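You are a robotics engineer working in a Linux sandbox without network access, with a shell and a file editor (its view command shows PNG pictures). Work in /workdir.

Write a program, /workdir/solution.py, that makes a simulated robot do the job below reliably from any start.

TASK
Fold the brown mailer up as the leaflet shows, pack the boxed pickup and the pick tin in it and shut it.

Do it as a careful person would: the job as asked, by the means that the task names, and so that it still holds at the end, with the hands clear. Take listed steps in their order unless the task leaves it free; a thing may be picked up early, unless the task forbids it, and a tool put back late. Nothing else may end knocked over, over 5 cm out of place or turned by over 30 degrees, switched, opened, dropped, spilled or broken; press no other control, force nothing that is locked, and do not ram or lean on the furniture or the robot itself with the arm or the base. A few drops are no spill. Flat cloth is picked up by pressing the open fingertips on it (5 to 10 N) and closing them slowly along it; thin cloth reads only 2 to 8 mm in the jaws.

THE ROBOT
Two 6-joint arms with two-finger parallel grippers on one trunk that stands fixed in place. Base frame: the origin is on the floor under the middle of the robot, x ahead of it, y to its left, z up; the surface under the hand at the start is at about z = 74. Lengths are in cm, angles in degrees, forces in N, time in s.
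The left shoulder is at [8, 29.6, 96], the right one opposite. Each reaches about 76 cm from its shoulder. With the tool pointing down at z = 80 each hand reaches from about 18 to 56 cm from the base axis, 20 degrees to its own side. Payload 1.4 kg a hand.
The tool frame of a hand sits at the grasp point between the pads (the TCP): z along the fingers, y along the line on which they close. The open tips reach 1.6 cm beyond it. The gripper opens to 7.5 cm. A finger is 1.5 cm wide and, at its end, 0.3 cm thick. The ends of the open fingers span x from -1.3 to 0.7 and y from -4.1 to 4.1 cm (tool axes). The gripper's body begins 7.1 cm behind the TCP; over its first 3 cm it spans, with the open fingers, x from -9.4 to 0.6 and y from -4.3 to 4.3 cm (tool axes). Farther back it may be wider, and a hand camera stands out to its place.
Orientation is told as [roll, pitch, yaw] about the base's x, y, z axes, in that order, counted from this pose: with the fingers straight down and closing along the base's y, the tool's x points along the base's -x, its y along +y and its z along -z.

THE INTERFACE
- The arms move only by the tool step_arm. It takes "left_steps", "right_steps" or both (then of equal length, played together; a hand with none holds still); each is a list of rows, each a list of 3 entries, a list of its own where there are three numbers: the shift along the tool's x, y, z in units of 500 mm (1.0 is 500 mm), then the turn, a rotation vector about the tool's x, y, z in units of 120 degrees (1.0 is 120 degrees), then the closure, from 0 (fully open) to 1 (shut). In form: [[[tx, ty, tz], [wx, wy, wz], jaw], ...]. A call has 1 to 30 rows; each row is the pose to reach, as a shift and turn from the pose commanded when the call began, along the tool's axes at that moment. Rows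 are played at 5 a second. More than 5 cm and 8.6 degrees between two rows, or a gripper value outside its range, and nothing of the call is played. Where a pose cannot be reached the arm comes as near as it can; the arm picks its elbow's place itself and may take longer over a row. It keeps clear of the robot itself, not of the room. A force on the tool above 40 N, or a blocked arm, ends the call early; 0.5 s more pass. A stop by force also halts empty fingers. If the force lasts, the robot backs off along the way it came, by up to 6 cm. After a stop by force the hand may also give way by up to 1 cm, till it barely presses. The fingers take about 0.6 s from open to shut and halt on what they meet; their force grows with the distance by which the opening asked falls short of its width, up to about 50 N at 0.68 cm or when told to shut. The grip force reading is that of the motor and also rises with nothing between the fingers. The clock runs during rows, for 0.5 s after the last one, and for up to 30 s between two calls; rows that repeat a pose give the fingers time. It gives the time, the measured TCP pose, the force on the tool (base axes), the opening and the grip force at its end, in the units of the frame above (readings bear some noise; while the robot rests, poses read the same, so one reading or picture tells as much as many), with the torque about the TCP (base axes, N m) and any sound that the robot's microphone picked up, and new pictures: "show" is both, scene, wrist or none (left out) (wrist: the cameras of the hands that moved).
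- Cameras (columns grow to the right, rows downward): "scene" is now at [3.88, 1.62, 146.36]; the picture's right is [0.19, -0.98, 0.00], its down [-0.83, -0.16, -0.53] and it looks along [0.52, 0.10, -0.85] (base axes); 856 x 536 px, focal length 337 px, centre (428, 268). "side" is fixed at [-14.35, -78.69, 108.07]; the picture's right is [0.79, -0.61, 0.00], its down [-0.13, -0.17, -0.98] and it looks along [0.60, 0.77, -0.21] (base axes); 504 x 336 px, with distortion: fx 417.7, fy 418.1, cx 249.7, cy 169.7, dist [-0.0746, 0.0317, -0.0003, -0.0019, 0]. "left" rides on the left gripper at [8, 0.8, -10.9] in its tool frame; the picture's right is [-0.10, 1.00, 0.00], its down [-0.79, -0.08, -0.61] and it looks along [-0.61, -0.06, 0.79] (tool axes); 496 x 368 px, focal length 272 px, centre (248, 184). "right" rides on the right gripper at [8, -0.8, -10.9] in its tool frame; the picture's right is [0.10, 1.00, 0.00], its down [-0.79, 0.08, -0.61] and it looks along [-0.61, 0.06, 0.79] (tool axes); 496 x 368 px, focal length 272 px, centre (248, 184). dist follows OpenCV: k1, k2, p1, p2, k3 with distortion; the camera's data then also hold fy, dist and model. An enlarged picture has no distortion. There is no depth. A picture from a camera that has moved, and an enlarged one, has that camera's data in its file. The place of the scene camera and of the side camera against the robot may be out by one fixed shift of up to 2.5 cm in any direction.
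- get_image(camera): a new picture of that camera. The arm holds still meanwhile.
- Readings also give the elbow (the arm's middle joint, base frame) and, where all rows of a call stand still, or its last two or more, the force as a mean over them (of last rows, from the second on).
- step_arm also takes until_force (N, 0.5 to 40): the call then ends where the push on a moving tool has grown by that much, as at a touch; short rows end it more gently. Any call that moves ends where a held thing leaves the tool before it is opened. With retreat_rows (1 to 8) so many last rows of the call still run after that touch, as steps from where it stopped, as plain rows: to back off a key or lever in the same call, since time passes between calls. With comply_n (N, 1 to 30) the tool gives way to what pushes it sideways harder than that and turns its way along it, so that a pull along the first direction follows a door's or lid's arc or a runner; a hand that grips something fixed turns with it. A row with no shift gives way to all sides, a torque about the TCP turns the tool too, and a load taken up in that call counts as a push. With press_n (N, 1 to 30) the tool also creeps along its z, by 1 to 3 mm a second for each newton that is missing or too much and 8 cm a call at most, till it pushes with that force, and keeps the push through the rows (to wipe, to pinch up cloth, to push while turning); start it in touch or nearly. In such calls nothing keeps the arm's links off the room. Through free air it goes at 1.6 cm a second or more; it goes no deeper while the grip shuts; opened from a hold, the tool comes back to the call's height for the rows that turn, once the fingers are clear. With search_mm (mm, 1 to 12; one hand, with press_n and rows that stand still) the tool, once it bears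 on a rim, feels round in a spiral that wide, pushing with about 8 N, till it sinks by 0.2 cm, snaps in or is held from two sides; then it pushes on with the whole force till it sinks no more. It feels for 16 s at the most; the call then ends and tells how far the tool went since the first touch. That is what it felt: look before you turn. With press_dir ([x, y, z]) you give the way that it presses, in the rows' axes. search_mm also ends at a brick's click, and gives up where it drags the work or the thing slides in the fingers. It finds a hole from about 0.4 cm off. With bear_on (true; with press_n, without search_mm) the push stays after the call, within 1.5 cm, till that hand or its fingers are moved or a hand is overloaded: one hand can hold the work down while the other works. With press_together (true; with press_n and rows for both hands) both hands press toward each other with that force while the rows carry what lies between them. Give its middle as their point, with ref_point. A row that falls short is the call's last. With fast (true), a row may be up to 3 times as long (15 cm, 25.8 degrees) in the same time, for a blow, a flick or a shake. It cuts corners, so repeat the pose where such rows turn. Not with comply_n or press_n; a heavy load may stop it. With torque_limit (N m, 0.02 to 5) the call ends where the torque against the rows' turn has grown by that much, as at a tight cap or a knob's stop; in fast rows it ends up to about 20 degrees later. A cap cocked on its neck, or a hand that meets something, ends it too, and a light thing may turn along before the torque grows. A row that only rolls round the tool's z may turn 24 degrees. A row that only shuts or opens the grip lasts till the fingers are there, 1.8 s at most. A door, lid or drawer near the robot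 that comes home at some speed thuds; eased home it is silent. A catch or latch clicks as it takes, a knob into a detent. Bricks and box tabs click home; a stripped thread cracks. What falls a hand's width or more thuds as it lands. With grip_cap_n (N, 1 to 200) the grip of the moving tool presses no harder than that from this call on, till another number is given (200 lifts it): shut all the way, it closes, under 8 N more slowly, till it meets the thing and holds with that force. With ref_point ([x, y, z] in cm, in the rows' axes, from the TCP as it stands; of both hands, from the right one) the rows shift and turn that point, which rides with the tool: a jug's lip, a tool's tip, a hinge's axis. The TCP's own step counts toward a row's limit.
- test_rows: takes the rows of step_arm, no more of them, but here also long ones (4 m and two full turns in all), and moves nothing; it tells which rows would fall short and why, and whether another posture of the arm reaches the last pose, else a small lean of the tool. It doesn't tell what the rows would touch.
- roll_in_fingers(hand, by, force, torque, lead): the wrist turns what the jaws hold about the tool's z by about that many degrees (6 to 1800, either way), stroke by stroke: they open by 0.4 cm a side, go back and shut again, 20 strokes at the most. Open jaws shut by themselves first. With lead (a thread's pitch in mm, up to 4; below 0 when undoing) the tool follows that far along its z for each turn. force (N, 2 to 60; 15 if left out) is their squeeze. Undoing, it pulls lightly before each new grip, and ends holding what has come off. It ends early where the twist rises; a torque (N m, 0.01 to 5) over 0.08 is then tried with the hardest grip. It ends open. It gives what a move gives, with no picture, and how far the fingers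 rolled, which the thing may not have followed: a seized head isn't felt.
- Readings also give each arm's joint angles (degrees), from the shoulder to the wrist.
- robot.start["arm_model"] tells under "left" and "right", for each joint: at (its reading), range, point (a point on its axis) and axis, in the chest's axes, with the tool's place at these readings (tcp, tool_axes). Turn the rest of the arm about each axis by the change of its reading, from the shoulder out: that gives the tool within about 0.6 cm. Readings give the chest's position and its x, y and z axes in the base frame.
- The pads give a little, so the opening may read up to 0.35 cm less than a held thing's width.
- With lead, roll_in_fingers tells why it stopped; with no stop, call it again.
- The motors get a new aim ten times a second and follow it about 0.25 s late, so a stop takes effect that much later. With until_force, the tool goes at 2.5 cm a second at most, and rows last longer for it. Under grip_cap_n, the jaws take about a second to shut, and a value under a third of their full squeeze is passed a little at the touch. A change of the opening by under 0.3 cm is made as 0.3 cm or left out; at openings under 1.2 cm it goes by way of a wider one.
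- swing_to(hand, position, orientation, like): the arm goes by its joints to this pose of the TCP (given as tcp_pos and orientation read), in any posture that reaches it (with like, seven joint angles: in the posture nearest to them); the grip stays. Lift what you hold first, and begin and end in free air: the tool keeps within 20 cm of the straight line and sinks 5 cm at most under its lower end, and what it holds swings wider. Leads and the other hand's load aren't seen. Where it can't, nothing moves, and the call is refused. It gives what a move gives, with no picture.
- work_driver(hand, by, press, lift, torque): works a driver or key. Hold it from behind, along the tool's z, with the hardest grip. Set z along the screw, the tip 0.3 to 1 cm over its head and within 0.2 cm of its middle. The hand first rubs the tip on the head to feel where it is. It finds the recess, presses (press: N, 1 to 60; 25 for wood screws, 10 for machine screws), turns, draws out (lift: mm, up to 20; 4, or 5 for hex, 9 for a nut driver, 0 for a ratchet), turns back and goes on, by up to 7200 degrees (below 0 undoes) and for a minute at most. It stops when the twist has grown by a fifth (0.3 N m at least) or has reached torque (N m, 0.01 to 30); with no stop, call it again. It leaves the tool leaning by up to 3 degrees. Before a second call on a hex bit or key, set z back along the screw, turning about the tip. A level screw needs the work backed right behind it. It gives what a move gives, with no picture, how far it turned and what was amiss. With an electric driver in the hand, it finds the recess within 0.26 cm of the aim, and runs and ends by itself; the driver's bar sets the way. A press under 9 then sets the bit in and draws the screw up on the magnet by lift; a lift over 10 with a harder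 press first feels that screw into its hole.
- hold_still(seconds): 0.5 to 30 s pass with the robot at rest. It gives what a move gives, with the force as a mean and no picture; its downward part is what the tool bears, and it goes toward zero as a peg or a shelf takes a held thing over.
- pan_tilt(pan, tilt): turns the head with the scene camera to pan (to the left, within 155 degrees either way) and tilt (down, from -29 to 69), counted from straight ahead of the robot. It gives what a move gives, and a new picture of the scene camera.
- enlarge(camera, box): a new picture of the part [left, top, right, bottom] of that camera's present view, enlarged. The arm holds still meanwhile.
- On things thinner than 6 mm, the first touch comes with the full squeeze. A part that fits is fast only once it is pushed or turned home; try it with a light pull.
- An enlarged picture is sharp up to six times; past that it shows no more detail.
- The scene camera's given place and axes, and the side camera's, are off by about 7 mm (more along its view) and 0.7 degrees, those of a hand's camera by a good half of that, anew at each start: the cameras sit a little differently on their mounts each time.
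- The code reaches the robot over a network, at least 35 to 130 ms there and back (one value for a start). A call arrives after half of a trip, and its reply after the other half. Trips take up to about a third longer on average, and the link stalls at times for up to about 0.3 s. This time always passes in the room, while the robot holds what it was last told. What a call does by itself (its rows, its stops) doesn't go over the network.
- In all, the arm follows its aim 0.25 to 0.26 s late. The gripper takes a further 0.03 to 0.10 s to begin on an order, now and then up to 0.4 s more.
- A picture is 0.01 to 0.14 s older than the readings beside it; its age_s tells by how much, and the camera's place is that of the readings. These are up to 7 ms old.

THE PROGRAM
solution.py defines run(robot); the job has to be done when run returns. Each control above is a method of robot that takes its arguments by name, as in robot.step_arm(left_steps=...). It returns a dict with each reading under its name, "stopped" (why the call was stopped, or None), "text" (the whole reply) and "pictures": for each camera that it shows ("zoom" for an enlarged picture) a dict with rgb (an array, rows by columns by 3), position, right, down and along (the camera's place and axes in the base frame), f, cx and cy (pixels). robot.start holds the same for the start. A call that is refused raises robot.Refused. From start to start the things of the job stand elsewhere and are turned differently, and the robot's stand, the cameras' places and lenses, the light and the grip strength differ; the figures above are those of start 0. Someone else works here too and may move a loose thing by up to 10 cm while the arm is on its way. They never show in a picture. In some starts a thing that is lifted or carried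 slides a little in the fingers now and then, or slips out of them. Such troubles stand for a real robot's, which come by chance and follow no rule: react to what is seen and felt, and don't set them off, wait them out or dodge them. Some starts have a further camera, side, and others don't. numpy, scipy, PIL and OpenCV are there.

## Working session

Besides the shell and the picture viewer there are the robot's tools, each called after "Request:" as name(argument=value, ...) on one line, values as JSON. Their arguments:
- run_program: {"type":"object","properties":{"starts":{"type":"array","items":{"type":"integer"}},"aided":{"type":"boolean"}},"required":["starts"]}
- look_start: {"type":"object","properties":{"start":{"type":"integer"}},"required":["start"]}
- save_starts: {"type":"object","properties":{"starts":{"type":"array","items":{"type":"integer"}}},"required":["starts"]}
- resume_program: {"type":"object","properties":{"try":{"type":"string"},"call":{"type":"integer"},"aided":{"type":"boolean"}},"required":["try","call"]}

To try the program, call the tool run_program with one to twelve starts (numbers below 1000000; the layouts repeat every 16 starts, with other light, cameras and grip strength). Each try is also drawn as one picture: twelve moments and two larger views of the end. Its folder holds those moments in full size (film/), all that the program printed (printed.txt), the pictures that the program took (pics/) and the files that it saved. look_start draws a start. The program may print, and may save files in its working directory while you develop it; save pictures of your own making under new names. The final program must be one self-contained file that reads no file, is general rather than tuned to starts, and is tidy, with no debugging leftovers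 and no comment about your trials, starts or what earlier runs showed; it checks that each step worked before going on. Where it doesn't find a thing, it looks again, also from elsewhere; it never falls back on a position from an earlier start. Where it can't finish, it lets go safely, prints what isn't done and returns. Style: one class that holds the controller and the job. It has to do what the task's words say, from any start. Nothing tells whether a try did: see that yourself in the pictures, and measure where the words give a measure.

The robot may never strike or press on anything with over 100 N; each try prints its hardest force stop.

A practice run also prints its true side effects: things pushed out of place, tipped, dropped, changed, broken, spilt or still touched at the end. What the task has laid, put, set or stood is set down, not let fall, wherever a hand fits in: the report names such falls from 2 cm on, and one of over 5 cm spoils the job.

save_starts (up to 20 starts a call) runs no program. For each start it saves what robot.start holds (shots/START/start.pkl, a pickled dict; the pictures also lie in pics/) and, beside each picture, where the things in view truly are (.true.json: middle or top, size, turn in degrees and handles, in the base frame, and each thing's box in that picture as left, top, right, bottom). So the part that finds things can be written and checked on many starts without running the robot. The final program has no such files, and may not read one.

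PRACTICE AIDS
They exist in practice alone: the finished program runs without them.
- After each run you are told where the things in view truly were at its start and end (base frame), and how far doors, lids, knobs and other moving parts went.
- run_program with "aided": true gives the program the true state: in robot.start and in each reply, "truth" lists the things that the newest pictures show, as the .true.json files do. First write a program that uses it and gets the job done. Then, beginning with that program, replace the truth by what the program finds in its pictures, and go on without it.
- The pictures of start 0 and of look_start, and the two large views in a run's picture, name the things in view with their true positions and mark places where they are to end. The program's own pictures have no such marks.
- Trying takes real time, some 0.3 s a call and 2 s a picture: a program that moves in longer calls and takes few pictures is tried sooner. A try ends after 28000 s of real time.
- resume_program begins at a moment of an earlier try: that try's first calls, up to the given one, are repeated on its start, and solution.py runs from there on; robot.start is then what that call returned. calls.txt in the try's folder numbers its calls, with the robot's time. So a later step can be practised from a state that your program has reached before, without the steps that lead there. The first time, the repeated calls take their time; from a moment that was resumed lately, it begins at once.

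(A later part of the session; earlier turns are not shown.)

```bash
cd /workdir; cat src/40_fold.py src/60_close.py
```

```text
    # ------------------------------------------------------------------ folding

    def angle(self, panel):
        return self.state[BLANK][2 + INDEX[panel]]

    def place_of(self, panel, angles=()):
        """A panel's rotation and shift in the mailer's frame, with some creases set anew."""
        blank = np.r_[0, 0, 0, self.state[BLANK][3:]]
        for name, value in dict(angles).items():
            blank[2 + INDEX[name]] = value
        turns, shifts = shape_of(blank)
        return turns[INDEX[panel]], shifts[INDEX[panel]] - TABLE * UP

    def hold_down(self, hand, spot, axes, gap=0.0, force=16, height=11, brace=0):
        """Press fingertips on flat card, lightly at first and then by what that felt like;
        brace is how hard they also pull it toward the front."""
        touch = vec(*spot, CARD + clearance(axes, gap) - 0.2)
        self.go(hand, self.at((*spot, height), axes, gap, 4.5), self.at(touch + 1.5 * UP, axes, gap),
                self.at(touch, axes, gap, 0.7), self.at(touch, axes, gap, 0.5, (0, 0, -10)))
        more = np.clip(force - 10, force - 3 - self.force(hand), 29 - self.force(hand))
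        self.go(hand, self.at(touch, axes, gap, 0.5, (0, -brace, -10 - more)))
        self.glance()

    def lift_off(self, hand, height=11):
        point, axes = self.tip(hand)
        return [self.at(point + UP * 1.5, axes, self.gap[hand], 1), self.at((*point[:2], max(height, point[2] + 2)), axes, self.gap[hand])]

    def by_flap(self, flap, reach, height, side, speed, inward=0, down=0):
        """A waypoint for the shut fingers' leading corner, reach outward of a flap's crease."""
        crease, outward, lean = flap
        axes = lean(side)
        return self.at(crease + (reach + 0.3) * outward + (height + clearance(axes, 0)) * UP, axes, 0, speed,
                       -inward * outward - down * UP)

    def pry_up(self, hand, flap, length, force=9, last=40):
        """Push on a flat flap's edge and raise it by friction, so that its crease sets a little."""
        self.go(hand, self.by_flap(flap, length + 0.7, 1.5, -5, 3), self.by_flap(flap, length + 0.7, -0.1, -5, 0.5, 0, 11),
                self.by_flap(flap, length - 0.4, -0.1, -5, 0.7, force, 11), self.by_flap(flap, length - 0.4, -0.1, -5, 0.25, force, 3))
        path = [self.by_flap(flap, (length - 0.4) * cos(angle), (length - 0.4) * sin(angle), -5, 0.4,
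                             force * cos(angle), force * sin(angle) - 3) for angle in np.linspace(0, last, 5)[1:]]
        self.go(hand, *path, *path[-1:] * 3)
        self.go(hand, self.by_flap(flap, length + 1.5, length * sin(last), 10, 1))

    def riding(self, panel, point, axes, angles):
        """The pose in the mailer's frame of something that is fixed to a panel, told in flat coordinates."""
        turned, shift = self.place_of(panel, angles)
        return turned @ point + shift, turned @ axes

    def behind_lid(self, hand, angle, tilt=0, aside=7, speed=1.5, radius=6.2):
        """A waypoint for the shut fingers behind the lid, with the back wall at angle and the floor
        tilted up about the front crease. The lid's own crease gives a little."""
        lean = angle + tilt
        axes = grip(hand, 90, np.interp(lean, (0, 30, 90, 140), (10, 7, 2, -5)), np.interp(lean, (45, 75, 110, 140, 150), (78, 65, 45, 33, 22)))
        lid = angle + np.interp(radius, (0, 6.2), (0, min(8, 0.3 * lean)))
        point = vec(hand * aside, 11.28 + 6.9 * cos(angle) + radius * cos(lid) + 0.4 * sin(lid),
                    6.9 * sin(angle) + radius * sin(lid) - 0.4 * cos(lid))
        point = turn([tilt, 0, 0]) @ point + (0, -5.64, CARD / 2)
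        return self.at(point, axes, 0, speed)

    def roll_up(self, flap, length, first, last, push=3):
        """Waypoints that raise a flap's lifted edge by friction and then push on its face."""
        crease, outward, lean = flap
        path = []
        for angle in np.linspace(first, last, 10):
            axes = lean(np.interp(angle, (25, 80), (8, 30)))
            along = cos(angle) * outward + sin(angle) * UP
            onward = cos(angle) * UP - sin(angle) * outward
            by_edge = length * along + min(1.6, length * sin(angle) - 0.5) * axes[:, 2] + 0.7 * axes[:, 1] * np.sign(axes[:, 1] @ outward)
            by_face = (length - 1.3) * along - 0.5 * onward
            point = by_edge + (by_face - by_edge) * np.interp(angle, (60, 90), (0, 1))
            force = 2.5 * onward - np.interp(angle, (10, 70), (push, 0)) * along
            path.append(self.at(crease + point + CARD / 2 * UP, axes, 0, 0.8, force))
        return path

    def behind_ear(self, hand, wall, angle, radius=3.9, speed=1.0, push=2.0):
        """A waypoint for the shut fingers on the outer face of a standing wall's ear. They push low and rise,
        or the wall would lean in and dig the ear into the side."""
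        toward = 1 if wall == 'front' else -1
        along, onward = vec(hand * cos(angle), toward * sin(angle), 0), vec(-hand * sin(angle), toward * cos(angle), 0)
        lean = 90 - self.angle(wall)
        height = max(1.2, 1.5 + radius * sin(min(angle, 90)) * sin(max(lean, 10)))
        point = vec(9 * hand, -toward * (5.64 + height * sin(lean)), height) + radius * along - 0.6 * onward
        if wall == 'back':
            axes = grip(hand, 90, np.interp(angle, (20, 75, 130), (5, 28, 42)), np.interp(angle, (75, 130), (60, 50)))
        else:
            axes = grip(hand, 180, 40, np.interp(angle, (30, 110), (-18, 0)))
        return self.at(point, axes, 0, speed, push * onward)

    def rolling(self, hand, outer, top, inner, radius, lean, gap):
        """A waypoint with the inner fingertip on a side's inner wall, when its creases stand at these angles."""
        def toward(angle):
            return vec(hand * cos(angle), 0, sin(angle))

        onward = toward(outer + top + inner + 90)
        point = (vec(9.33 * hand, 1.9, CARD / 2) + 6.9 * toward(outer) + 0.69 * toward(outer + top)
                 + radius * toward(outer + top + inner) - 0.25 * onward + gap / 2 * toward(-lean))
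        push = np.interp(top + inner, (40, 60, 145, 165), (0, 2, 2, 0))
        return self.at(point, grip(hand, 90, np.interp(outer, (6, 60), (15, 44)), lean), gap, 1, push * onward)

    def on_ear(self, hand, wall, angle, gap, above=0.0, speed=1.0):
        ear, toward = (wall + ' ear', hand), 1 if wall == 'back' else -1
        point, _ = self.riding(ear, vec(12 * hand, 9.8 * toward, 0), np.eye(3), {wall: angle, ear: 88})
        return self.at(point + above * UP, grip(hand, 90, angle - 40 if wall == 'back' else 114 - max(angle, 76), 0), gap, speed)

    def square_wall(self, hand, wall):
        """Take a wall by its ear, stand it up until the ear meets the floor, and ease it back a little.
        Leaning out, it would raise its ears against a side's top; leaning in, it would stand under that."""
        first = self.angle(wall)
        self.go(hand, self.on_ear(hand, wall, first, 3.5, 7, 4), self.on_ear(hand, wall, first, 3.5, 0, 1.5))
        self.shut(hand, self.on_ear(hand, wall, first, 0), 30)
        self.go(hand, *[self.on_ear(hand, wall, angle, 0, 0, 0.6) for angle in np.linspace(first, 97, 4)[1:]])
        (point, axes), outward = self.tip(hand), 1 if wall == 'front' else -1
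        crease, asked, eased = vec(0, -5.64 * outward, CARD / 2), 0, 0
        while eased < 3.4 and asked < 11:
            asked += 4.2 - eased
            swing = turn([outward * asked, 0, 0])
            self.go(hand, self.at(crease + swing @ (point - crease), swing @ axes, 0, 0.3))
            eased = outward * turn_of(self.tip(hand)[1] @ axes.T)[0]
        self.go(hand, *[self.at(*self.tip(hand), 3.5)] * 3, self.on_ear(hand, wall, 87, 3.5, 7, 2))
        self.expect({wall: 87})

    def astride(self, hand, height, gap, force=0, speed=0.6, lean=0):
        """A waypoint with the fingers on both faces of a side and the palm over its top."""
        point = (hand * (9.5 - max(gap, 1) / 2 - 4 * sin(min(lean, 0))), 1.9, height)
        return self.at(point, grip(hand, 90, 44, lean), gap, speed, -force * UP)._replace(part=PALM)

    def press_tabs(self, hand):
        """Close a rolled side. Its tabs drag on the floor, so the hand rolls outward, which lifts the inner
        finger. Then the palm presses on its top, and the jaws draw the tabs over their slots, until they click."""
        before = self.clicks
        for height, gap, lean in ((2.7, 3.2, -6), (2.8, 2.6, -6), (2.9, 2.1, -3), (3, 1.6, 0), (3, 1.2, 3), (3, 0.75, 3)):
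            self.go(hand, *[self.astride(hand, height, gap, lean=lean)] * 2, grip_cap_n=25)
        for gap, force in ((1.3, 3), (1.3, 12), (0.75, 12), (0.75, 18), (1.5, 22), (0.75, 22), (1.3, 26)):
            if self.clicks == before:
                self.go(hand, *[self.astride(hand, 2.3, gap, force)] * 3, grip_cap_n=30)
        if self.clicks > before:
            self.locked.add(hand)
            self.go(hand, *[self.astride(hand, 2.3, 1.3, 18)] * 3)
        self.go(hand, self.astride(hand, 3, self.gap[hand], 0, 1.5))

    def reaching(self, hand, points, fin, back, side):
        """The least backward lean, from back on, at which a hand reaches these points of the mailer's frame."""
        origin, frame = self.frame()
        points = [origin + frame @ point for point in points]
        return next((lean for lean in range(back, 50, 3) if room(hand, points, frame @ grip(hand, fin, lean, side)) > 12), 50)

    def get_under_lid(self, hand):
        """Pry a wing up a little and slide the fingers under it."""
        back = self.reaching(-hand, [vec(0.5 * hand, 18.5, z) for z in (0, 8)], 90, 25, 15)
        self.hold_down(-hand, (0.5 * hand, 18.5), grip(-hand, 90, back, 15), height=8)
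        back = self.reaching(hand, [vec(13 * hand, 18.7, z) for z in (0, 6)], 90, 18, -5)
        flap = (vec(8.2 * hand, 18.7, 0), vec(hand, 0, 0), lambda side: grip(hand, 90, back, side))
        self.go(hand, self.by_flap(flap, 7, 6, 0, 4.5))
        for _ in range(3):
            self.pry_up(hand, flap, 5.85)
            if self.raised(hand, ('wing', hand), 12) > 6:
                break
        self.go(hand, self.by_flap(flap, 7, 1.5, 40, 2), self.by_flap(flap, 6.8, 0.1, 40, 0.7),
                self.by_flap(flap, 4.4, 0.1, 52, 0.7), self.by_flap(flap, 4.7, 0.1, 55, 0.7))
        self.go(-hand, *self.lift_off(-hand, 5))

    def raise_back(self, hand):
        """Tilt the floor against the held front wall, so that that crease sets too; then sweep the
        back wall over in two goes, for the holding hand has to get out of the lid's way."""
        self.get_under_lid(hand)
        self.expect({'back': 6})
        self.hold_down(-hand, (5 * hand, -8), grip(-hand, 180, 30, 15), height=5)
        tilting = [self.behind_lid(hand, min(10, tilt / 2), tilt, 9) for tilt in (8, 15, 22, 30, 38, 45)]
        self.go(hand, self.behind_lid(hand, 2, 5, 12.3, 1), self.behind_lid(hand, 3, 6, 9, 1), *tilting)
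        self.wait(8)
        self.go(hand, *tilting[-2::-1])
        self.go(-hand, *self.lift_off(-hand, 7))
        self.expect({'front': 20, 'back': 10, 'lid': 3})
        self.hold_down(-hand, (4 * hand, -2), grip(-hand, 180, 28, -14), height=7)
        self.go(hand, *[self.behind_lid(hand, angle, 0, 9) for angle in range(15, 101, 10)])
        self.wait(4)
        self.go(hand, *[self.behind_lid(hand, angle, 0, 9) for angle in (90, 75, 60, 48)])
        self.go(-hand, *self.lift_off(-hand, 7))
        self.expect({'back': 52})
        self.hold_down(-hand, (-18.5 * hand, 0), grip(-hand, 180, 38, 0), OPEN, 22, 7)
        sweep = [self.behind_lid(hand, angle, 0, np.interp(angle, (55, 100), (9, 6))) for angle in range(55, 146, 10)]
        self.go(hand, *sweep)
        self.wait(10)
        self.go(hand, *sweep[-2:1:-1], self.behind_lid(hand, 72, aside=17))
        self.move({each: self.lift_off(each) for each in NAME})
        self.expect({'back': 82, 'lid': 0})

    def crease_back(self, hand):
        """Press the back wall nearly flat, so that it will stay upright."""
        self.hold_down(-hand, (-18.5 * hand, 0), grip(-hand, 180, 38, 0), OPEN, 22, 9)
        first = self.angle('back') - 10
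        self.expect({'back': 97, 'lid': 0, 'front': 18, **{('back ear', side): -35 for side in NAME}})
        self.go(hand, self.behind_lid(hand, first, aside=17.5, speed=4.5), self.behind_lid(hand, first, aside=6, speed=3),
                *[self.behind_lid(hand, angle, aside=6) for angle in (90, 100, 115)])
        self.go(hand, *[self.behind_lid(hand, angle, 0, 6, 1, -5.9 / cos(angle) - 6.9)._replace(force=-force * UP)
                        for angle, force in ((122, 2), (130, 4), (140, 8), (148, 12), (155, 15))])
        self.wait(12)
        self.go(hand, *[self.behind_lid(hand, angle, 0, 6, 1, -0.7) for angle in (145, 130, 115, 100, 88)])
        self.go(hand, self.behind_lid(hand, 85, 0, 17.5, 3, 0))
        self.go(-hand, *self.lift_off(-hand))

    def by_end(self, flap, angles, gap, above=0.0, speed=1.5):
        """A waypoint with the end of a wing or a front ear between the jaws, for these angles of the creases up to it."""
        name, hand = flap
        creases, toward, along = (('back', 'lid', flap), 1, 18) if name == 'wing' else (('front', flap), -1, 9.3)
        axes = turn([-90 * toward, 0, 0]) @ grip(hand, 180, 30, 0)
        return self.at(*self.riding(flap, vec(12.8 * hand, toward * (along + above), 0), axes, zip(creases, angles)), gap, speed)

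    def straighten_wing(self, hand):
        """Bend the pried wing back, or it would be in the way of the side; and stand the back wall up by it."""
        wing = ('wing', hand)
        self.hold_down(-hand, (-18.5 * hand, 0), grip(-hand, 180, 38, 0), OPEN, 22, 9)
        first = self.angle('back'), self.angle('lid'), self.angle(wing)
        above = self.by_end(wing, first, 5, 5)
        self.go(hand, above._replace(point=above.point + (0, -6 * hand, 1), speed=4.5), above, self.by_end(wing, first, 5))
        self.shut(hand, self.by_end(wing, first, 0), 40)
        self.expect({'back': 80, 'lid': 0, wing: 0, **{('back ear', side): -20 for side in NAME}})
        self.go(hand, *[self.by_end(wing, angles, 0) for angles in ((108, 0, 5), (118, 0, -12), (118, 0, -24))])
        self.wait(3)
        self.go(hand, *[self.by_end(wing, angles, 0) for angles in ((118, 0, -12), (105, 0, -2), (80, 0, -2))])
        self.go(hand, *[self.by_end(wing, (80, 0, -2), 3)] * 3, self.at((18 * hand, 5, 14), grip(hand, 170, 30, 0), 3))
        self.go(-hand, *self.lift_off(-hand))

    def on_front(self, hand, angle, force=0):
        """A waypoint with the shut fingers on the front wall's outer face; they push as steeply as friction allows."""
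        point = vec(2 * hand, -5.64 - 5.9 * cos(angle) - 0.4 * sin(angle), CARD / 2 + 5.9 * sin(angle) - 0.4 * cos(angle))
        axes = grip(hand, 180, 35, np.interp(angle, (110, 140), (-30, -39)))
        return self.at(point, axes, 0, 0.8, force * vec(0, sin(158 - angle), -cos(158 - angle)))

    def raise_front(self, hand):
        """Push the front wall over until its ears meet the sides; if it stands already, press it nearly flat."""
        def push(*ways):
            to_holder = self.frame()[1] @ (-2 * hand, 0, 0)
            self.go(hand, *[way._replace(force=way.force + to_holder) for way in ways])

        first = self.angle('front')
        self.hold_down(-hand, (-2.3 * hand, 2.6), grip(-hand, 180, 42, -9), 0, 24, brace=3)
        flap = (vec(2 * hand, -5.64, 0), vec(0, -1, 0), lambda side: grip(hand, 180, 33, -side))
        self.go(hand, self.by_flap(flap, 7.5, 9, 5, 4.5), self.by_flap(flap, 7.5, 1 if first < 50 else 3, 5, 1.5))
        push(*self.roll_up(flap, 6.81, min(first + 3, 22 if first < 50 else 45), 100), self.on_front(hand, 115, 4))
        self.expect({'front': 112})
        self.glance()
        last = 115
        for angle, force in ((124, 5), (132, 7), (141, 11), (149, 14), (155, 15)) if first > FRONT_UP else ():
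            if self.force(hand) < 28:
                push(self.on_front(hand, angle, force))
                last = angle
        if self.tip(hand)[0][2] < 5.9 * sin(137):
            self.creased.add('front')
        self.wait(12)
        self.go(hand, *[self.on_front(hand, angle) for angle in np.linspace(last - 10, 0.52 * last, 6)])
        for each in (hand, -hand):
            self.go(each, *self.lift_off(each))
        self.expect({'front': 0.59 * last, **{('front ear', side): -30 * bool(self.creased) for side in NAME}})

    def splay_ear(self, hand):
        """Bend a front ear outward. In line with its wall, it would jam on the side when that is pressed over."""
        ear = ('front ear', hand)
        self.hold_down(-hand, (-4 * hand, -1), grip(-hand, 180, 20, 0), 0, 20, 13)
        first = self.angle('front'), self.angle(ear)
        self.go(hand, self.by_end(ear, (80, first[1]), 4, 7, 4.5), self.by_end(ear, first, 4, 4), self.by_end(ear, first, 4))
        self.shut(hand, self.by_end(ear, first, 0), 40)
        self.expect({'front': 76, ear: -18})
        self.go(hand, *[self.by_end(ear, angles, 0) for angles in ((97, 0), (103, -20), (103, -45))])
        self.wait(4)
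        self.go(hand, *[self.by_end(ear, angles, 0) for angles in ((100, -20), (85, -15))])
        self.go(hand, *[self.by_end(ear, (85, -15), 3.5)] * 3, self.by_end(ear, (85, -15), 3.5, 7, 2.5))
        self.go(-hand, *self.lift_off(-hand))

    def fold_ears(self, hand):
        self.hold_down(-hand, (-4 * hand, -1), grip(-hand, 180, 20, 0), 0, 20, 13)
        for wall in ('back', 'front'):
            ear = (wall + ' ear', hand)
            if self.angle(ear) > EAR_IN:
                continue
            first = min(self.angle(ear), 0) - 24
            self.unsure.add(ear)
            outside = self.behind_ear(hand, wall, first + 3, 7, 3, 0)
            self.go(hand, outside._replace(point=outside.point + (0, -3 * hand, 9), speed=4.5), outside,
                    self.behind_ear(hand, wall, first, push=0), *[self.behind_ear(hand, wall, angle) for angle in np.linspace(first + 25, 155, 12)])
            self.wait(6)
            back = [self.behind_ear(hand, wall, angle, push=0) for angle in (140, 120, 100, 80, 65)]
            self.go(hand, *back, back[-1]._replace(point=back[-1].point + (0, -7 * hand, 5), speed=3))
            self.expect({ear: 88})
        for each in (hand, -hand):
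            self.go(each, *self.lift_off(each, 13))

    def fold_side(self, hand):
        """Go under a side's end, stand its outer wall up, roll the inner wall over the ears and lock it."""
        def flap(y):
            return vec(16.3 * hand, y, 0), vec(hand, 0, 0), lambda side: grip(hand, 90, 15, side)

        parts = [(part, hand) for part in ('outer', 'top', 'inner')]
        self.hold_down(-hand, (-4.5 * hand, -2.5), grip(-hand, 90, 17, 10), 0, 20, 13)
        self.go(hand, self.by_flap(flap(0), 8, 9, 0, 4.5))
        for _ in range(3 if sum(map(self.angle, parts)) < 25 else 0):
            self.pry_up(hand, flap(0), 7.28, 9, 52)
            if self.raised(hand, parts[2], 14) > 6:
                break
        if not self.locked and self.angle(parts[0]) < 25:
            for wall in ('front', 'back'):
                self.square_wall(hand, wall)
        self.expect(dict(zip(parts, (50, 50, 45))), 30)
        self.go(hand, *[self.by_flap(flap(1.9), *way) for way in ((8.5, 9, 20, 4.5), (8.5, 1.5, 40, 2), (8.2, 0.1, 40, 0.7), (5.5, 0.1, 48, 0.7))],
                *[self.rolling(hand, *stage) for stage in ROLL], grip_cap_n=200)
        for _ in range(2):
            if hand not in self.locked:
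                self.press_tabs(hand)
        if hand in self.locked:
            self.go(hand, self.astride(hand, 3, 1, 0, 1.5)._replace(gap=3), self.astride(hand, 11, 1, 0, 2)._replace(gap=3))
            self.expect({'front': 89, 'back': 89, **dict(zip(parts, (90, 86, 94)))}, 1)
        else:
            self.go(hand, *[self.rolling(hand, *stage) for stage in ROLL[:4:-1]], grip_cap_n=200)
        self.go(-hand, *self.lift_off(-hand))

    # ------------------------------------------------------------------ shutting

    def on_lid(self, point, axes, gap=0.0, speed=3.0, force=(0, 0, 0), lid=None):
        """A waypoint that rides with the lid, told as if the lid stood upright."""
        tipped = turn([self.angle('back') - 90 + (self.angle('lid') if lid is None else lid), 0, 0])
        return self.at(HINGE + tipped @ (point - HINGE), tipped @ axes, gap, speed, tipped @ force)

    def by_lid_side(self, hand, aside, gap, speed=2.0, force=(0, 0, 0)):
        """A waypoint with the fingers on both faces of the upright lid and its flat wing."""
        return self.on_lid(vec(hand * aside, 5.64, 10.3), grip(hand, 180, 65, 0), gap, speed, force, 0)

    def behind_tuck(self, hand, angle, radius=5.2, push=0.0, speed=1.0):
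        along, onward = vec(0, -sin(angle), cos(angle)), vec(0, -cos(angle), -sin(angle))
        axes = grip(hand, 180, 52, np.interp(angle, (70, 170), (-3, -32)))
        return self.on_lid(vec(-2.5 * hand, 5.64, 18.04) + radius * along - 0.5 * onward, axes, 0, speed, push * onward, 0)

    def behind_wing(self, hand, angle, radius=4.6, push=0.0, speed=1.0):
        along, onward = vec(hand * cos(angle), -sin(angle), 0), vec(-hand * sin(angle), -cos(angle), 0)
        axes = grip(hand, 90, np.interp(angle, (20, 75, 150), (11, 28, 50)), 62)
        return self.on_lid(vec(8.2 * hand, 5.64, 12.1) + radius * along - 0.6 * onward, axes, 0, speed, push * onward, 0)

    def by_front_wall(self, hand, height, gap, speed=2.0, ahead=0.0, force=0.0):
        lean = turn([90 - self.angle('front'), 0, 0])
        return self.at(lean @ (3.5 * hand, ahead, height) - (0, 5.64, 0), lean @ grip(hand, 180, 30, 0), gap, speed, -force * UP)

    def take_front_wall(self, hand):
        self.go(hand, self.by_front_wall(hand, 12, 3.5, 4.5, -3), self.by_front_wall(hand, 8.3, 3.5))
        self.glance()
        self.go(hand, self.by_front_wall(hand, 4.8, 3.5))
        self.go(hand, *[self.by_front_wall(hand, 4.8, 0)] * 2, grip_cap_n=25)

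    def leave_front_wall(self, hand):
        self.go(hand, *[self.by_front_wall(hand, 4.8, 3)] * 3, self.by_front_wall(hand, 8.3, 3), self.by_front_wall(hand, 12, 3, 3, -3))

    def over_corner(self, hand, lid, along, gap, lean, force=1.5, speed=1.0):
        """A waypoint with the far fingertip on the lid, along from its hinge, and the near one before the tuck."""
        outward = vec(0, cos(lid), sin(lid))
        far = HINGE + (hand, 0, 0) + along * vec(0, -sin(lid), cos(lid)) + 0.3 * outward
        return self.at(far - gap / 2 * vec(0, cos(lean), -sin(lean)), grip(hand, 180, 35, lean), gap, speed, -force * UP)

    def squeezing(self, hand, lid, lean, tuck=118, radius=3.5):
        """over_corner() with the near fingertip folding the tuck, so that the two pushes balance."""
        slope = 90 - lid - lean
        return self.over_corner(hand, lid, 11 - radius * sin(tuck - slope) / sin(slope), radius * sin(tuck) / sin(slope) + 0.4, lean, 5)

    def fold_tuck(self, hand):
        """Fold the tuck flap, but not so far that it loses its spring: that is what keeps the lid shut."""
        self.unsure.add('tuck')
        self.go(-hand, self.by_lid_side(-hand, 18, 4, 4.5), self.by_lid_side(-hand, 7.1, 4))
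        self.go(-hand, *[self.by_lid_side(-hand, 7.1, 0)] * 2, grip_cap_n=40)
        behind = self.behind_tuck(hand, -18, speed=2)
        self.go(hand, behind._replace(point=behind.point + (-3, -11 * hand, 3), speed=4.5),
                behind._replace(point=behind.point + 3 * UP), behind)
        for angle in range(10, 131, 15):
            push = np.interp(angle, (10, 50, 100), (4, 5, 4))
            self.move({hand: [self.behind_tuck(hand, angle, push=push)],
                       -hand: [self.by_lid_side(-hand, 7.1, 0, force=vec(0, 0.7 * push * cos(angle), 0))]})
        self.wait(8)
        back = [self.behind_tuck(hand, angle) for angle in (110, 90, 70, 55)]
        self.move({hand: back + [back[-1]._replace(point=back[-1].point + (0, -10 * hand, 3), speed=3)],
                   -hand: [self.by_lid_side(-hand, 7.1, 0)]})
        self.go(-hand, *[self.by_lid_side(-hand, 7.1, 3)] * 3, self.by_lid_side(-hand, 18, 3))
        self.expect({'tuck': 76})

    def fold_wing(self, hand):
        self.unsure.add(('wing', hand))
        self.take_front_wall(-hand)
        self.go(-hand, self.by_front_wall(-hand, 4.8, 0, force=6))
        outside = self.behind_wing(hand, -22, 8, speed=3)
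        self.go(hand, outside._replace(point=outside.point + (0, -3 * hand, 3), speed=4.5), outside, self.behind_wing(hand, -22),
                *[self.behind_wing(hand, angle, push=1 + angle / 60) for angle in range(5, 171, 15)])
        self.wait(10)
        back = [self.behind_wing(hand, angle) for angle in (150, 130, 110, 90, 70)]
        self.go(hand, *back, back[-1]._replace(point=back[-1].point + (0, -8 * hand, 3), speed=3))
        self.leave_front_wall(-hand)
        self.expect({('wing', hand): 95})

    def shut_lid(self, hand):
        """Lower the lid with the tuck flap squeezed in, so that it enters behind the front wall; then press it home."""
        above = self.over_corner(hand, -4, 14.5, 5.4, 0, 0, 3)
        self.go(hand, above._replace(point=above.point + (-2, -14 * hand, 0), speed=4.5), above, grip_cap_n=20)
        self.go(hand, self.over_corner(hand, -4, 12, 5.4, 0, 2), self.over_corner(hand, -4, 11, 5.4, 0, 3),
                self.over_corner(hand, -3, 10, 5, 0, 4),
                *[self.squeezing(hand, lid, np.interp(lid, (0, 35, 62), (0, 3, -22)), 118, 4.1)
                  for lid in (2, 8, 16, 24, 35, 42, 48, 54, 58, 62)],
                *[self.over_corner(hand, lid, 6.2, gap, lean, force) for lid, gap, lean, force in
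                  ((64, 5.5, -4, 4), (66, OPEN, 0, 4), (78, OPEN, 0, 4), (88, OPEN, 0, 5), (90, OPEN, 0, 10))])
        self.wait(10)
        self.go(hand, self.over_corner(hand, 80, 6.2, OPEN, 0, 0))
        self.go(hand, *self.lift_off(hand, 20))
        self.expect({'lid': 90, 'tuck': 90})
```

View /workdir/runs/105_start1/film.png

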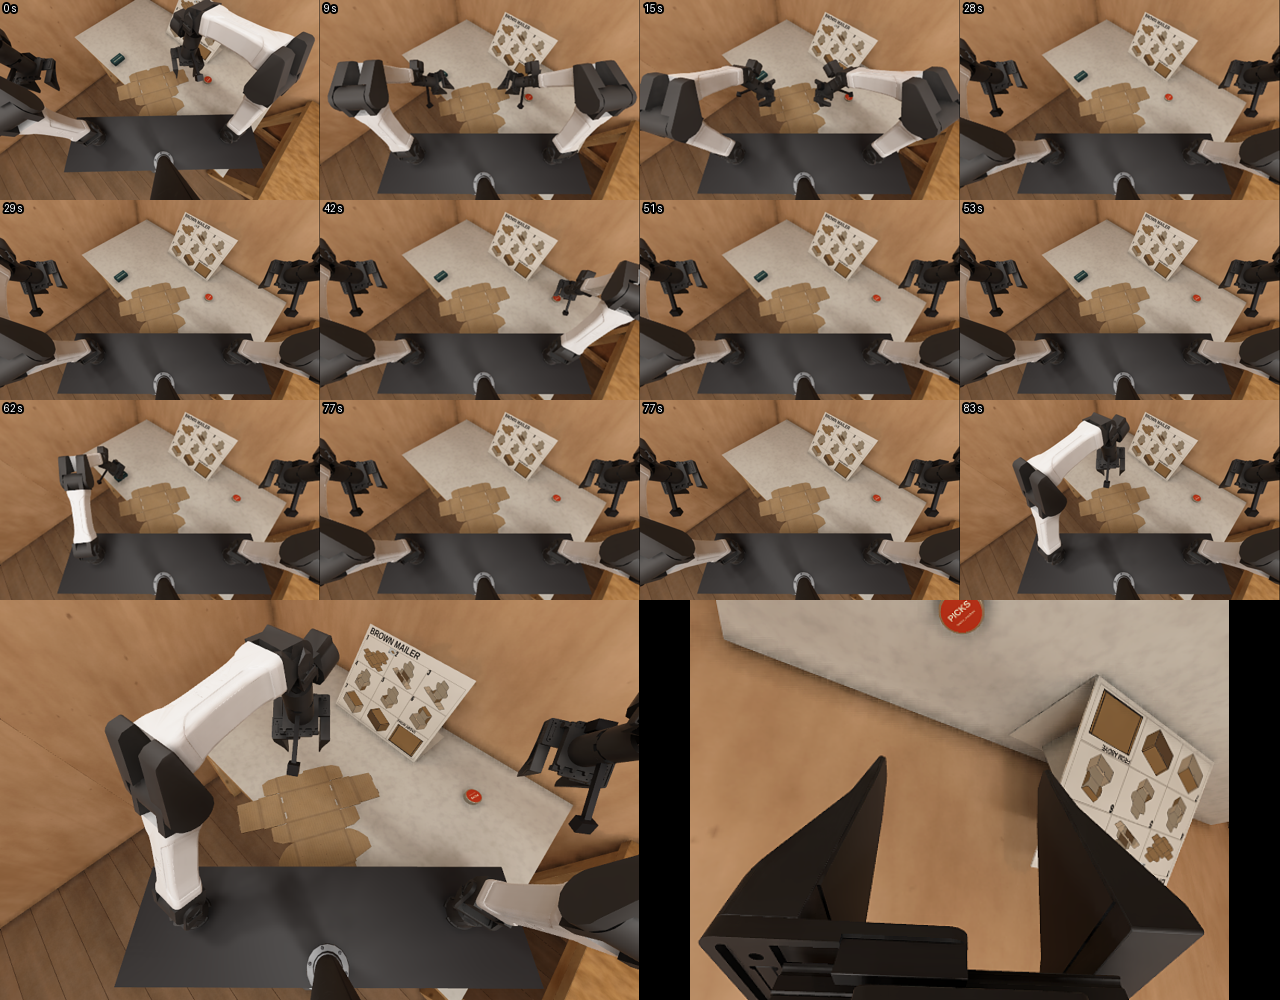

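```bash
cd /workdir; cat dev/harness.py 2>/dev/null || ls dev; cat dev/job.py; cat dev/full.py; cat dev/mk; cat dev/l; cat dev/rec.py; cat /tmp/t.py
```

```text
import pickle, glob, time
np.set_printoptions(precision=2, suppress=True, linewidth=170)
_log = open('log.txt', 'w'); _print = print
def print(*a): _print(*a, file=_log, flush=True)
TRUE = {'front': 'front wall', 'back': 'back wall', 'lid': 'lid', 'tuck': 'tuck flap'}
for _s in NAME:
    for _k, _v in (('front ear', 'front ear'), ('back ear', 'back ear'), ('wing', 'lid wing'), ('outer', 'outer wall'), ('top', 'wall top'), ('inner', 'inner wall')):
        TRUE[_k, _s] = NAME[_s] + ' ' + _v
def short(n): return n if isinstance(n, str) else 'RL'[n[1] < 0] + ''.join(w[0] for w in n[0].split())
class Abort(Exception): pass
class Dev(MailerJob):
    def __init__(s, robot):
        s.T = {}; s.calls = 0; s.nrec = 0; s.fresh = set()
        if 'scene' not in (robot.start.get('pictures') or {}):
            robot.start['pictures'] = {'scene': None}
        super().__init__(robot); s.take(robot.start)
    def take(s, r):
        for t in r.get('truth') or []: s.T[t['name']] = t; s.fresh.add(t['name'])
    def call(s, control, **k):
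        r = super().call(control, **k); s.calls += 1; s.take(r)
        if r.get('stopped'): print('STOP', s.calls, r['stopped'][:90])
        if r.get('sound') or 'click' in r['text'] or 'thud' in r['text']: print('SOUND', s.calls, r.get('sound') or [l for l in r['text'].split('\n') if 'click' in l or 'thud' in l])
        if 'short' in r['text'] and control == 'step_arm': print('SHORT', s.calls, '|'.join(l[:12] + l[l.find('('):][:130] for l in r['text'].split('\n') if 'short' in l))
        if getattr(s, 'strict', 1) and (r.get('stopped') and 'held thing' not in r['stopped'] or ('short' in r['text'] and control == 'step_arm')):
            s.strict = 0; s.peek('abort', NAME); raise Abort
        return r
    def rows_to(s, hand, w):
        rows = super().rows_to(hand, w); sl = [joints_of(hand, p, a) for p, a, g in rows]; q, m = min(sl, key=lambda x: x[1])
        if m < 0: print('IK', s.calls, NAME[hand], 'slack %.0f' % m, q.round())
        return rows
    def ckpt(s, tag):
        print('CKPT', tag, 'call', s.calls, 't=%.0f' % s.reading['clock'])
        pickle.dump({k: v for k, v in s.__dict__.items() if k != 'robot'}, open('ck_%s.pkl' % tag, 'wb'))
    def restore(s, run, tag):
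        rd = s.reading; s.__dict__.update(pickle.load(open(glob.glob('/workdir/runs/%s*/ck_%s.pkl' % (run, tag))[0], 'rb'))); s.reading.update(rd)
    def true_angles(s): return {n: s.T['brown mailer ' + v]['now'] for n, v in TRUE.items() if 'brown mailer ' + v in s.T}
    def tell(s, tag=''):
        m = s.T['brown mailer']
        print('%-10s t=%.0f' % (tag, s.reading['clock']), m['centre'], m['yaw'], m['tilt'],
              ' '.join('%s%s=%.0f' % (short(n), '' if 'brown mailer ' + TRUE[n] in s.fresh else '?', a) for n, a in s.true_angles().items() if abs(a) > .7))
    def peek(s, tag='', hands=()):
        s.fresh = set(); v = s.scene_view(s.frame()[0] + vec([-14, -24, 0], [26, 24, 0], [0, 0, 18])); s.tell(tag)
        for h in hands: s.hand(h)
        return v
    def hand(s, h, tag=''):
        p, R = s.tip(h); rp, rR = s.read_pose(h); cp, cR = s.command[h]; F = s.frame()[1]
        print('   ', tag, NAME[h], 'tip', p, 'lag', (rp + rR @ TIP - cp - cR @ TIP) @ F, 'rot', (turn_of(rR @ cR.T) @ F).round(1), 'F', (vec(*s.reading[NAME[h] + '_wrist_force']) @ F).round(1), 'w', s.width(h))
    def record(s, tag, views):
        s.nrec += 1
        pickle.dump(dict(tag=tag, state=s.state.copy(), doubt=s.doubt.copy(), T=dict(s.T), angles=s.true_angles(),
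                         views=[dict(v, logs=None, rgb=cv2.imencode('.png', v['rgb'])[1]) for v in views]), open('rec_%02d.pkl' % s.nrec, 'wb'))
    def sync(s, tag='', refit=True):
        s.fresh = set(); views = [s.scene_view(s.corners())] + [s.wrist_view(h) for h in NAME]
        for n, a in s.true_angles().items(): s.state[56 + INDEX[n]] = a
        s.record(tag, views); m = s.T['brown mailer']
        if refit:
            s.state[54:57] = s.true_place(); s.loosen(np.arange(54, 57), [.5, .5, 1.5]); s.loosen(np.arange(57, len(s.state)), np.full(17, .5)[:len(s.state) - 57])
            print('    fit', ['%.2f' % s.fit(v) for v in views])
        s.tell(tag)
    def true_place(s):
        m = s.T['brown mailer']; return vec(*m['centre'][:2], m['yaw']) + getattr(s, 'bias', 0)
    def note_bias(s):
        s.bias = 0; s.bias = s.state[54:57] - s.true_place(); print('bias', s.bias)
    def fit_place(s):
        v = s.scene_view(s.corners())
        for n, a in s.true_angles().items(): s.state[56 + INDEX[n]] = a
        if s.T['brown mailer']['tilt'] < 2: s.state[54:57] = s.true_place()
        s.loosen(np.arange(54, 57), [.5, .5, 1.5]); return s.fit(v)
    def trace(s, hand, path, names, every=1):
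        F = s.frame()[1]
        for i in range(0, len(path), every):
            s.go(hand, *path[i:i + every]); s.scene_view(s.corners()); rp, rR = s.read_pose(hand); cp, cR = s.command[hand]; a = s.true_angles()
            print('    %2d' % i, 'tip', s.tip(hand)[0].round(1), 'lag', ((rp + rR @ TIP - cp - cR @ TIP) @ F).round(1), 'F', (vec(*s.reading[NAME[hand] + '_wrist_force']) @ F).round(),
                  ' '.join('%s=%.0f' % (short(n), a.get(n, -999)) for n in names), s.T['brown mailer']['centre'][:2], s.T['brown mailer']['yaw'], s.T['brown mailer']['tilt'])
    def shove(s, h, name, goal):
        t=s.T[name]; c=vec(*t['centre']); fin=wrap(t['yaw']-(45 if h==RIGHT else -45)); fin=(fin+90)%180-90+(45 if h==RIGHT else -45); A=tool(fin); c[2]=TABLE+.8; g=vec(*goal,TABLE+.9)
        s.go(h,Way(c+10*UP,A,OPEN,4.5),Way(c,A,OPEN,2)); s.go(h,*[Way(c,A,0)]*3,grip_cap_n=15); print('w',s.width(h))
        s.go(h,Way(c+1.5*UP,A,0,1),Way(g+1.5*UP,A,0,3),Way(g,A,0,.7)); s.go(h,Way(g,A,OPEN),Way(g,A,OPEN),Way(g+10*UP,A,OPEN),grip_cap_n=200); s.park(h)
    def closeup(s, h, point, half=60):
        v=s.wrist_view(h); o,F=s.frame(); u=project(v,o+F@vec(*point)); u=np.clip(u,(half,half*.74),(496-half,368-half*.74))
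        z=s.view_of(s.call('enlarge',camera=NAME[h],box=[int(u[0]-half),int(u[1]-half*.74),int(u[0]+half),int(u[1]+half*.74)])['pictures']['zoom'],h); s.record('close',[z]); return z

class Job(Dev):
    strict=0; inject=True; stage=''; last={}; bias=0; give_up=2
    def call(s, control, **k):
        r=MailerJob.call(s,control,**k); s.calls+=1; s.take(r)
        if r.get('stopped') and ('held thing' not in r['stopped'] or s.carrying): print('  STOP',s.calls,s.where(),r['stopped'][:70])
        h=re.findall('heard:(.*)',r['text'])
        if h: print('  heard',s.calls,s.where(),h[0][:40])
        if 'out of reach' in r['text'] and control=='step_arm': print('  SHORT',s.calls,s.where(),'|'.join(l[:12]+l[l.find('('):][:100] for l in r['text'].split('\n') if 'short' in l))
        return r
    watch=(); watching=()
    def move(s,paths,**k):
        try: super().move(paths,**k)
        finally:
            w=s.where(2)
            if s.watch and w.split(':')[0] in s.watching: s.show(list(paths)[0])
    split=0
    def go(s,h,*w,**k):
        n=s.split if s.split and s.where().split(':')[0] in s.watching else len(w)
        for i in range(0,len(w),n): s.move({h:w[i:i+n]},**k)
    def show(s,h):
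                w=s.where(); s.fresh=set(); s.scene_view(s.frame()[0]+vec([-12,-22,0],[22,22,0],[0,0,16])); a=s.true_angles(); m=s.T['brown mailer']; F=s.frame()[1]
                o=s.true_place()-s.state[54:57]
                print('  ',s.calls,w[:4]+w[w.find(':'):],'RL'[h<0],s.tip(h)[0].round(1),'F',(vec(*s.reading[NAME[h]+'_wrist_force'])@F).round(),*(['H',(vec(*s.reading[NAME[-h]+'_wrist_force'])@F).round()] if getattr(s,'both',0) else ['w',s.width(h)]),' '.join(('%s=%.1f' if n in('front','back') else '%s=%.0f')%(short(n),a[n]) for n in [n if n in a else (n,s.side) for n in s.watch]),
                      'off %.1f %.1f %.0f'%(*(vec(*o[:2],0)@F)[:2],wrap(o[2])) if max(abs(o[0]),abs(o[1]),abs(wrap(o[2]))/4)>.25 else '','tilt %.0f'%m['tilt'] if m['tilt']>1.5 else '')
                s.ckpt('c%d'%s.calls,0)
    def wait(s,t):
        super().wait(t)
        if s.watch and s.where().split(':')[0] in s.watching: s.show(s.side)
    def where(s,*_):
        import traceback
        f=[x for x in traceback.extract_stack() if x.name not in('where','show','call','move','go','shut','wait','rows_to','play','<dictcomp>','move_away')][-1]; return '%s:%d'%(f.name,f.lineno)
    def err(s):
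        if 'brown mailer' not in s.T: return ''
        e=s.state[54:57]-s.true_place(); e[2]=wrap(e[2]); return 'err %.1f %.1f %.1f'%tuple(e)
    def survey(s):
        super().survey(); s.record('survey',[s.view_of(s.scene)])
    def calibrate(s):
        super().calibrate(); s.scene_view(s.corners()); s.bias=0; e=s.state[54:57]-s.true_place(); e[2]=wrap(e[2]); s.bias=e
    def choose_lead(s):
        s.lead=super().choose_lead(); P=['%g,%g'%tuple(x[-1][:2]) for x in s.stages()]; print('plan',s.lead,*['%d:%s'%(i+1,p) for i,p in enumerate(P) if not i or p!=P[i-1]]); return s.lead
    def find_item(s,h,v,*a):
        r=super().find_item(h,v,*a); t=s.T.get(ITEM[h].name)
        if v['hand'] or r is None:
            s.record('item%d'%h,[v]); b=s.bias+np.zeros(3)
            if r is None or t is None or np.abs(r[:2]-t['centre'][:2]-b[:2]).max()>.6: print('  item',h,None if r is None or t is None else vec(*r[:2]-t['centre'][:2]-b[:2],(r[2]-t['yaw']+90)%180-90 if h<0 else 0).round(1))
        return r
    sliding=None
    def stroke(s,g):
        r=super().stroke(g); s.sliding=r[0]; return r
    def find_mailer(s,*a):
        r=super().find_mailer(*a); s.dbg3=r[1]; return r
    def fit(s,*a):
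        r=super().fit(*a); s.shares=(getattr(s,'shares',[])+[r])[-3:]
        if s.where_fn()=='slide_blank':
            m=s.sliding-s.state[54:57]; m[2]=wrap(m[2]); t=s.sliding-s.true_place(); t[2]=wrap(t[2]); bad=np.abs((t-m)*(1,1,.3)).max()>.7
            s.dbg2.append('%s%s F%.0f,%.0f'%(m.round(1),'/%s! %.2f'%(t.round(1),s.dbg3) if bad else '',*[s.reading[NAME[h]+'_wrist_force'][2] for h in NAME]))
        return r
    def where_fn(s):
        import sys; return sys._getframe(2).f_code.co_name
    def hold_down(s,h,*a,**k):
        r=super().hold_down(h,*a,**k); F=np.linalg.norm(s.reading[NAME[h]+'_wrist_force'])
        if F>30 or F<8: print('  hold',s.calls,s.stage,'%.0f'%F)
        return r
    def slide_blank(s,*a):
        s.dbg2=[]; super().slide_blank(*a); print('  miss',*s.dbg2[:2],'..%d'%len(s.dbg2) if len(s.dbg2)>2 else '')
    def withdraw(s):
        import sys; print('  upset',sys.exc_info()[1],'w',s.width(1),s.width(-1)); super().withdraw()
    def set_down(s,h,w):
        wd=s.width(h); super().set_down(h,w)
    def glance(s):
        try: super().glance()
        except Upset: print('  MOVED',s.calls,s.where(),s.err()); raise
        if s.stage=='slide_blank': s.dbg2.append('F%.0f,%.0f'%tuple(s.reading[NAME[h]+'_wrist_force'][2] for h in NAME))
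        e=s.state[54:57]-s.true_place()
        if s.T['brown mailer']['tilt']<2 and (np.abs(e[:2]).max()>.45 or abs(wrap(e[2]))>1.5): print('  glance',s.calls,s.err())
    def mailer_view(s):
        s.lastview=super().mailer_view(); return s.lastview
    def raised(s,h,p,a):
        s.fresh=set(); r=super().raised(h,p,a); print('  pried',short(p),'%.0f/%.0f'%(r,s.true_angles()[p])); return r
    def refresh(s,panels=TRUE):
        for n in panels:
            if 'brown mailer '+TRUE[n] not in s.fresh and n not in('front','back'): s.scene_view(s.outlines(s.state[BLANK])[INDEX[n]].mean(0)[None])
    def record(s,tag,views):
        super().record(tag,views); f='rec_%02d.pkl'%s.nrec; r=pickle.load(open(f,'rb')); r['fresh']=[n for n in TRUE if 'brown mailer '+TRUE[n] in s.fresh]; r['bias']=s.bias; r['panels']=getattr(s,'panels',()); pickle.dump(r,open(f,'wb'))
    def find_angles(s,views,panels):
        s.refresh(panels); s.panels=set(panels); s.record(('look ' if len(views)>2 else 'raised ')+s.stage,views); super().find_angles(views,panels)
    def look(s):
        s.fresh=set(); super().look(); A=s.true_angles(); m=s.T['brown mailer']; e=s.err(); out=[]
        for n,a in A.items():
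            b=s.angle(n); fresh='brown mailer '+TRUE[n] in s.fresh; off=fresh and abs(a-b)>(12 if 'ear' in n[0] else 3.5)
            if off and abs(a-s.last.get((n,'t'),999))>3 or abs(b-s.last.get(n,0))>3.5: out.append('%s=%.0f%s'%(short(n),b,'/%.0f!'%a if off else '')); s.last={**s.last,n:b,(n,'t'):a}
        if s.stage[:3]!='set': print('%s %d'%(s.stage,s.calls),'(%.1f %.1f %.0f)'%(*m['centre'][:2],m['yaw']),e if max(abs(float(x))*w for x,w in zip(e.split()[1:],(1,1,.3)))>.35 else '','' if s.shares[0]>.4 and min(s.shares)>0 else 'fit %s'%vec(*s.shares).round(1),'TILT' if m['tilt']>3 else '',*out)
    def achieve(s,trouble,done,step,a,place=None,tries=4):
        def named(x): s.side=a; s.stage=step.__name__+('RL'[a<0] if isinstance(a,int) else ''); step(x)
        super().achieve(trouble,done,named,a,place,tries=tries if tries>4 else min(tries,s.give_up))
    def ckpt(s,tag,txt=1):
        pickle.dump({k:v for k,v in s.__dict__.items() if k not in('robot','lastview')},open('ck_%s.pkl'%tag,'wb')); txt and _print('CALL',s.calls,file=open('ck_%s.txt'%tag,'w'))
def work(d,first=0,last=99):
    try:
        if not first: d.prepare()
        for i,stage in enumerate(d.stages(),1):
            if first<=i<=last: d.ckpt(str(i)); d.achieve(*stage)
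        last>90 and print('END',d.calls,[d.T[i.name]['centre'] for i in ITEM.values()])
    except (Unfinished,Upset) as t:
        print('NOT DONE',t); raise Abort
def run(robot): work(Job(robot))
#!/bin/bash
cd /workdir; cat src/[0-8]*.py dev/harness.py dev/job.py dev/$1.py dev/tail.py > solution.py; python3 -m py_compile solution.py
#!/bin/bash
cd /workdir; d=$(ls -d runs/* | sort -t/ -k2 -n | tail -${1:-1}); for x in $d; do echo "== $x"; cat $x/log.txt $x/printed.txt 2>/dev/null | cut -c1-220; done
import glob,pickle,json,time,sys
exec(''.join(open(f).read() for f in sorted(glob.glob('/workdir/src/[0-8]*.py'))))
np.set_printoptions(precision=1,suppress=True,linewidth=170)
def short(n): return n if isinstance(n, str) else 'RL'[n[1] < 0] + ''.join(w[0] for w in n[0].split())
def load(f):
    r=pickle.load(open(f,'rb')); d=MailerJob.__new__(MailerJob); d.state=r['state'].copy(); d.doubt=r['doubt'].copy(); r['file']=f
    for v in r['views']:
        v['rgb']=cv2.imdecode(v['rgb'],1); v['logs']=np.log(cv2.GaussianBlur(v['rgb'].astype(np.float32)+6,(0,0),.7))
    return d,r
def recs(pat,tag=''):
    for f in sorted(glob.glob('/workdir/runs/%s/rec_*.pkl'%pat)):
        if pickle.load(open(f,'rb'))['tag'].startswith(tag): yield load(f)
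def sheet(ims,cols=4,w=400):
    ims=[cv2.resize(i,(w,int(w*i.shape[0]/i.shape[1])),interpolation=cv2.INTER_AREA) for i in ims]; h=max(i.shape[0] for i in ims)
    ims=[np.pad(i,((0,h-i.shape[0]),(0,0),(0,0))) for i in ims]
    while len(ims)%cols: ims.append(ims[0]*0)
    cv2.imwrite('/tmp/a.png',np.vstack([np.hstack(ims[i:i+cols]) for i in range(0,len(ims),cols)])[...,::-1])
def draw(d,v,blank=None,color=(0,255,0),im=None):
    im=v['rgb'].copy() if im is None else im
    for o in d.outlines(d.state[BLANK] if blank is None else blank): cv2.polylines(im,[np.clip(project(v,o),-3e3,3e3).astype(np.int32)],True,color)
    return im
exec(open('/workdir/dev/rec.py').read())
seen=set(); ims=[]
for f in sorted(glob.glob('/workdir/runs/*/ck_1.pkl'))[::-1]:
    run=f.split('/')[-2]; n=run.split('_')[1]; ck=pickle.load(open(f,'rb'))
    if n in seen or 'clearing' not in ck: continue
    seen.add(n); d,r=next(recs(run,'survey')); v=r['views'][0]
    d.reading=ck['reading']; d.read_pose=lambda h:(vec(32,-46*h,102),SQUARE@grip(h,70,30,0)); d.reading.update({NAME[h]+'_elbow':(5,-33*h,122) for h in NAME})
    d.map_table(v); d.lead=d.choose_lead(); S=list(d.stages()); P=['%g,%g'%tuple(x[-1][:2]) for x in S]
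    print(n,d.lead,*['%d:%s'%(i+1,p) for i,p in enumerate(P) if not i or p!=P[i-1]],'|',*['%.0f'%d.drawback(s,h,d.place_for(s,h)) for s,h in((FOR_LID,d.lead),(FOR_BACK,d.lead),(FOR_EARS,1),(FOR_EARS,-1),(FOR_SIDE,1),(FOR_SIDE,-1),(FOR_BOX,1))])
    b=d.state[BLANK].copy(); b[:3]=S[0][-1]; im=draw(d,v,b)
    for p in MAP[(np.abs(d.clearing)<.3)]: cv2.circle(im,project(v,p).astype(int).tolist(),1,(255,0,0))
    ims.append(im[50:370,190:690])
sheet(ims,4,400)
```

```bash
cd /workdir; ls runs/105_start1; sed -n 40,60p runs/105_start1/calls.txt | cut -c1-220; cat runs/105_start1/log.txt | cut -c1-200 | tail -20
```

```text
calls.txt
film
film.png
log.txt
pics
printed.txt
rec_01.pkl
rec_02.pkl
rec_03.pkl
rec_04.pkl
rec_05.pkl
rec_06.pkl
rec_07.pkl
rec_08.pkl
rec_09.pkl
rec_10.pkl
solution.py
40 46.6 s get_image
41 51.2 s step_arm
42 51.4 s get_image
43 52.6 s step_arm
44 52.7 s get_image
45 54.0 s step_arm
46 54.2 s get_image
47 56.4 s step_arm
48 56.6 s get_image
49 58.5 s step_arm
50 61.5 s step_arm
51 64.6 s step_arm
52 66.2 s step_arm
53 68.2 s step_arm
54 71.8 s step_arm
55 72.0 s enlarge
56 72.2 s get_image
57 72.3 s get_image
58 76.6 s step_arm
59 76.7 s get_image
60 78.2 s step_arm
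plan -1 1:33,-12 2:39.5,0 9:38.5,-2 10:39.5,-10 11:39.5,0
  heard 53 set_down:1358  thud
  item -1 None
  item -1 None
  item -1 None
  item -1 None
  item -1 None
NOT DONE the boxed pickup was not found
```

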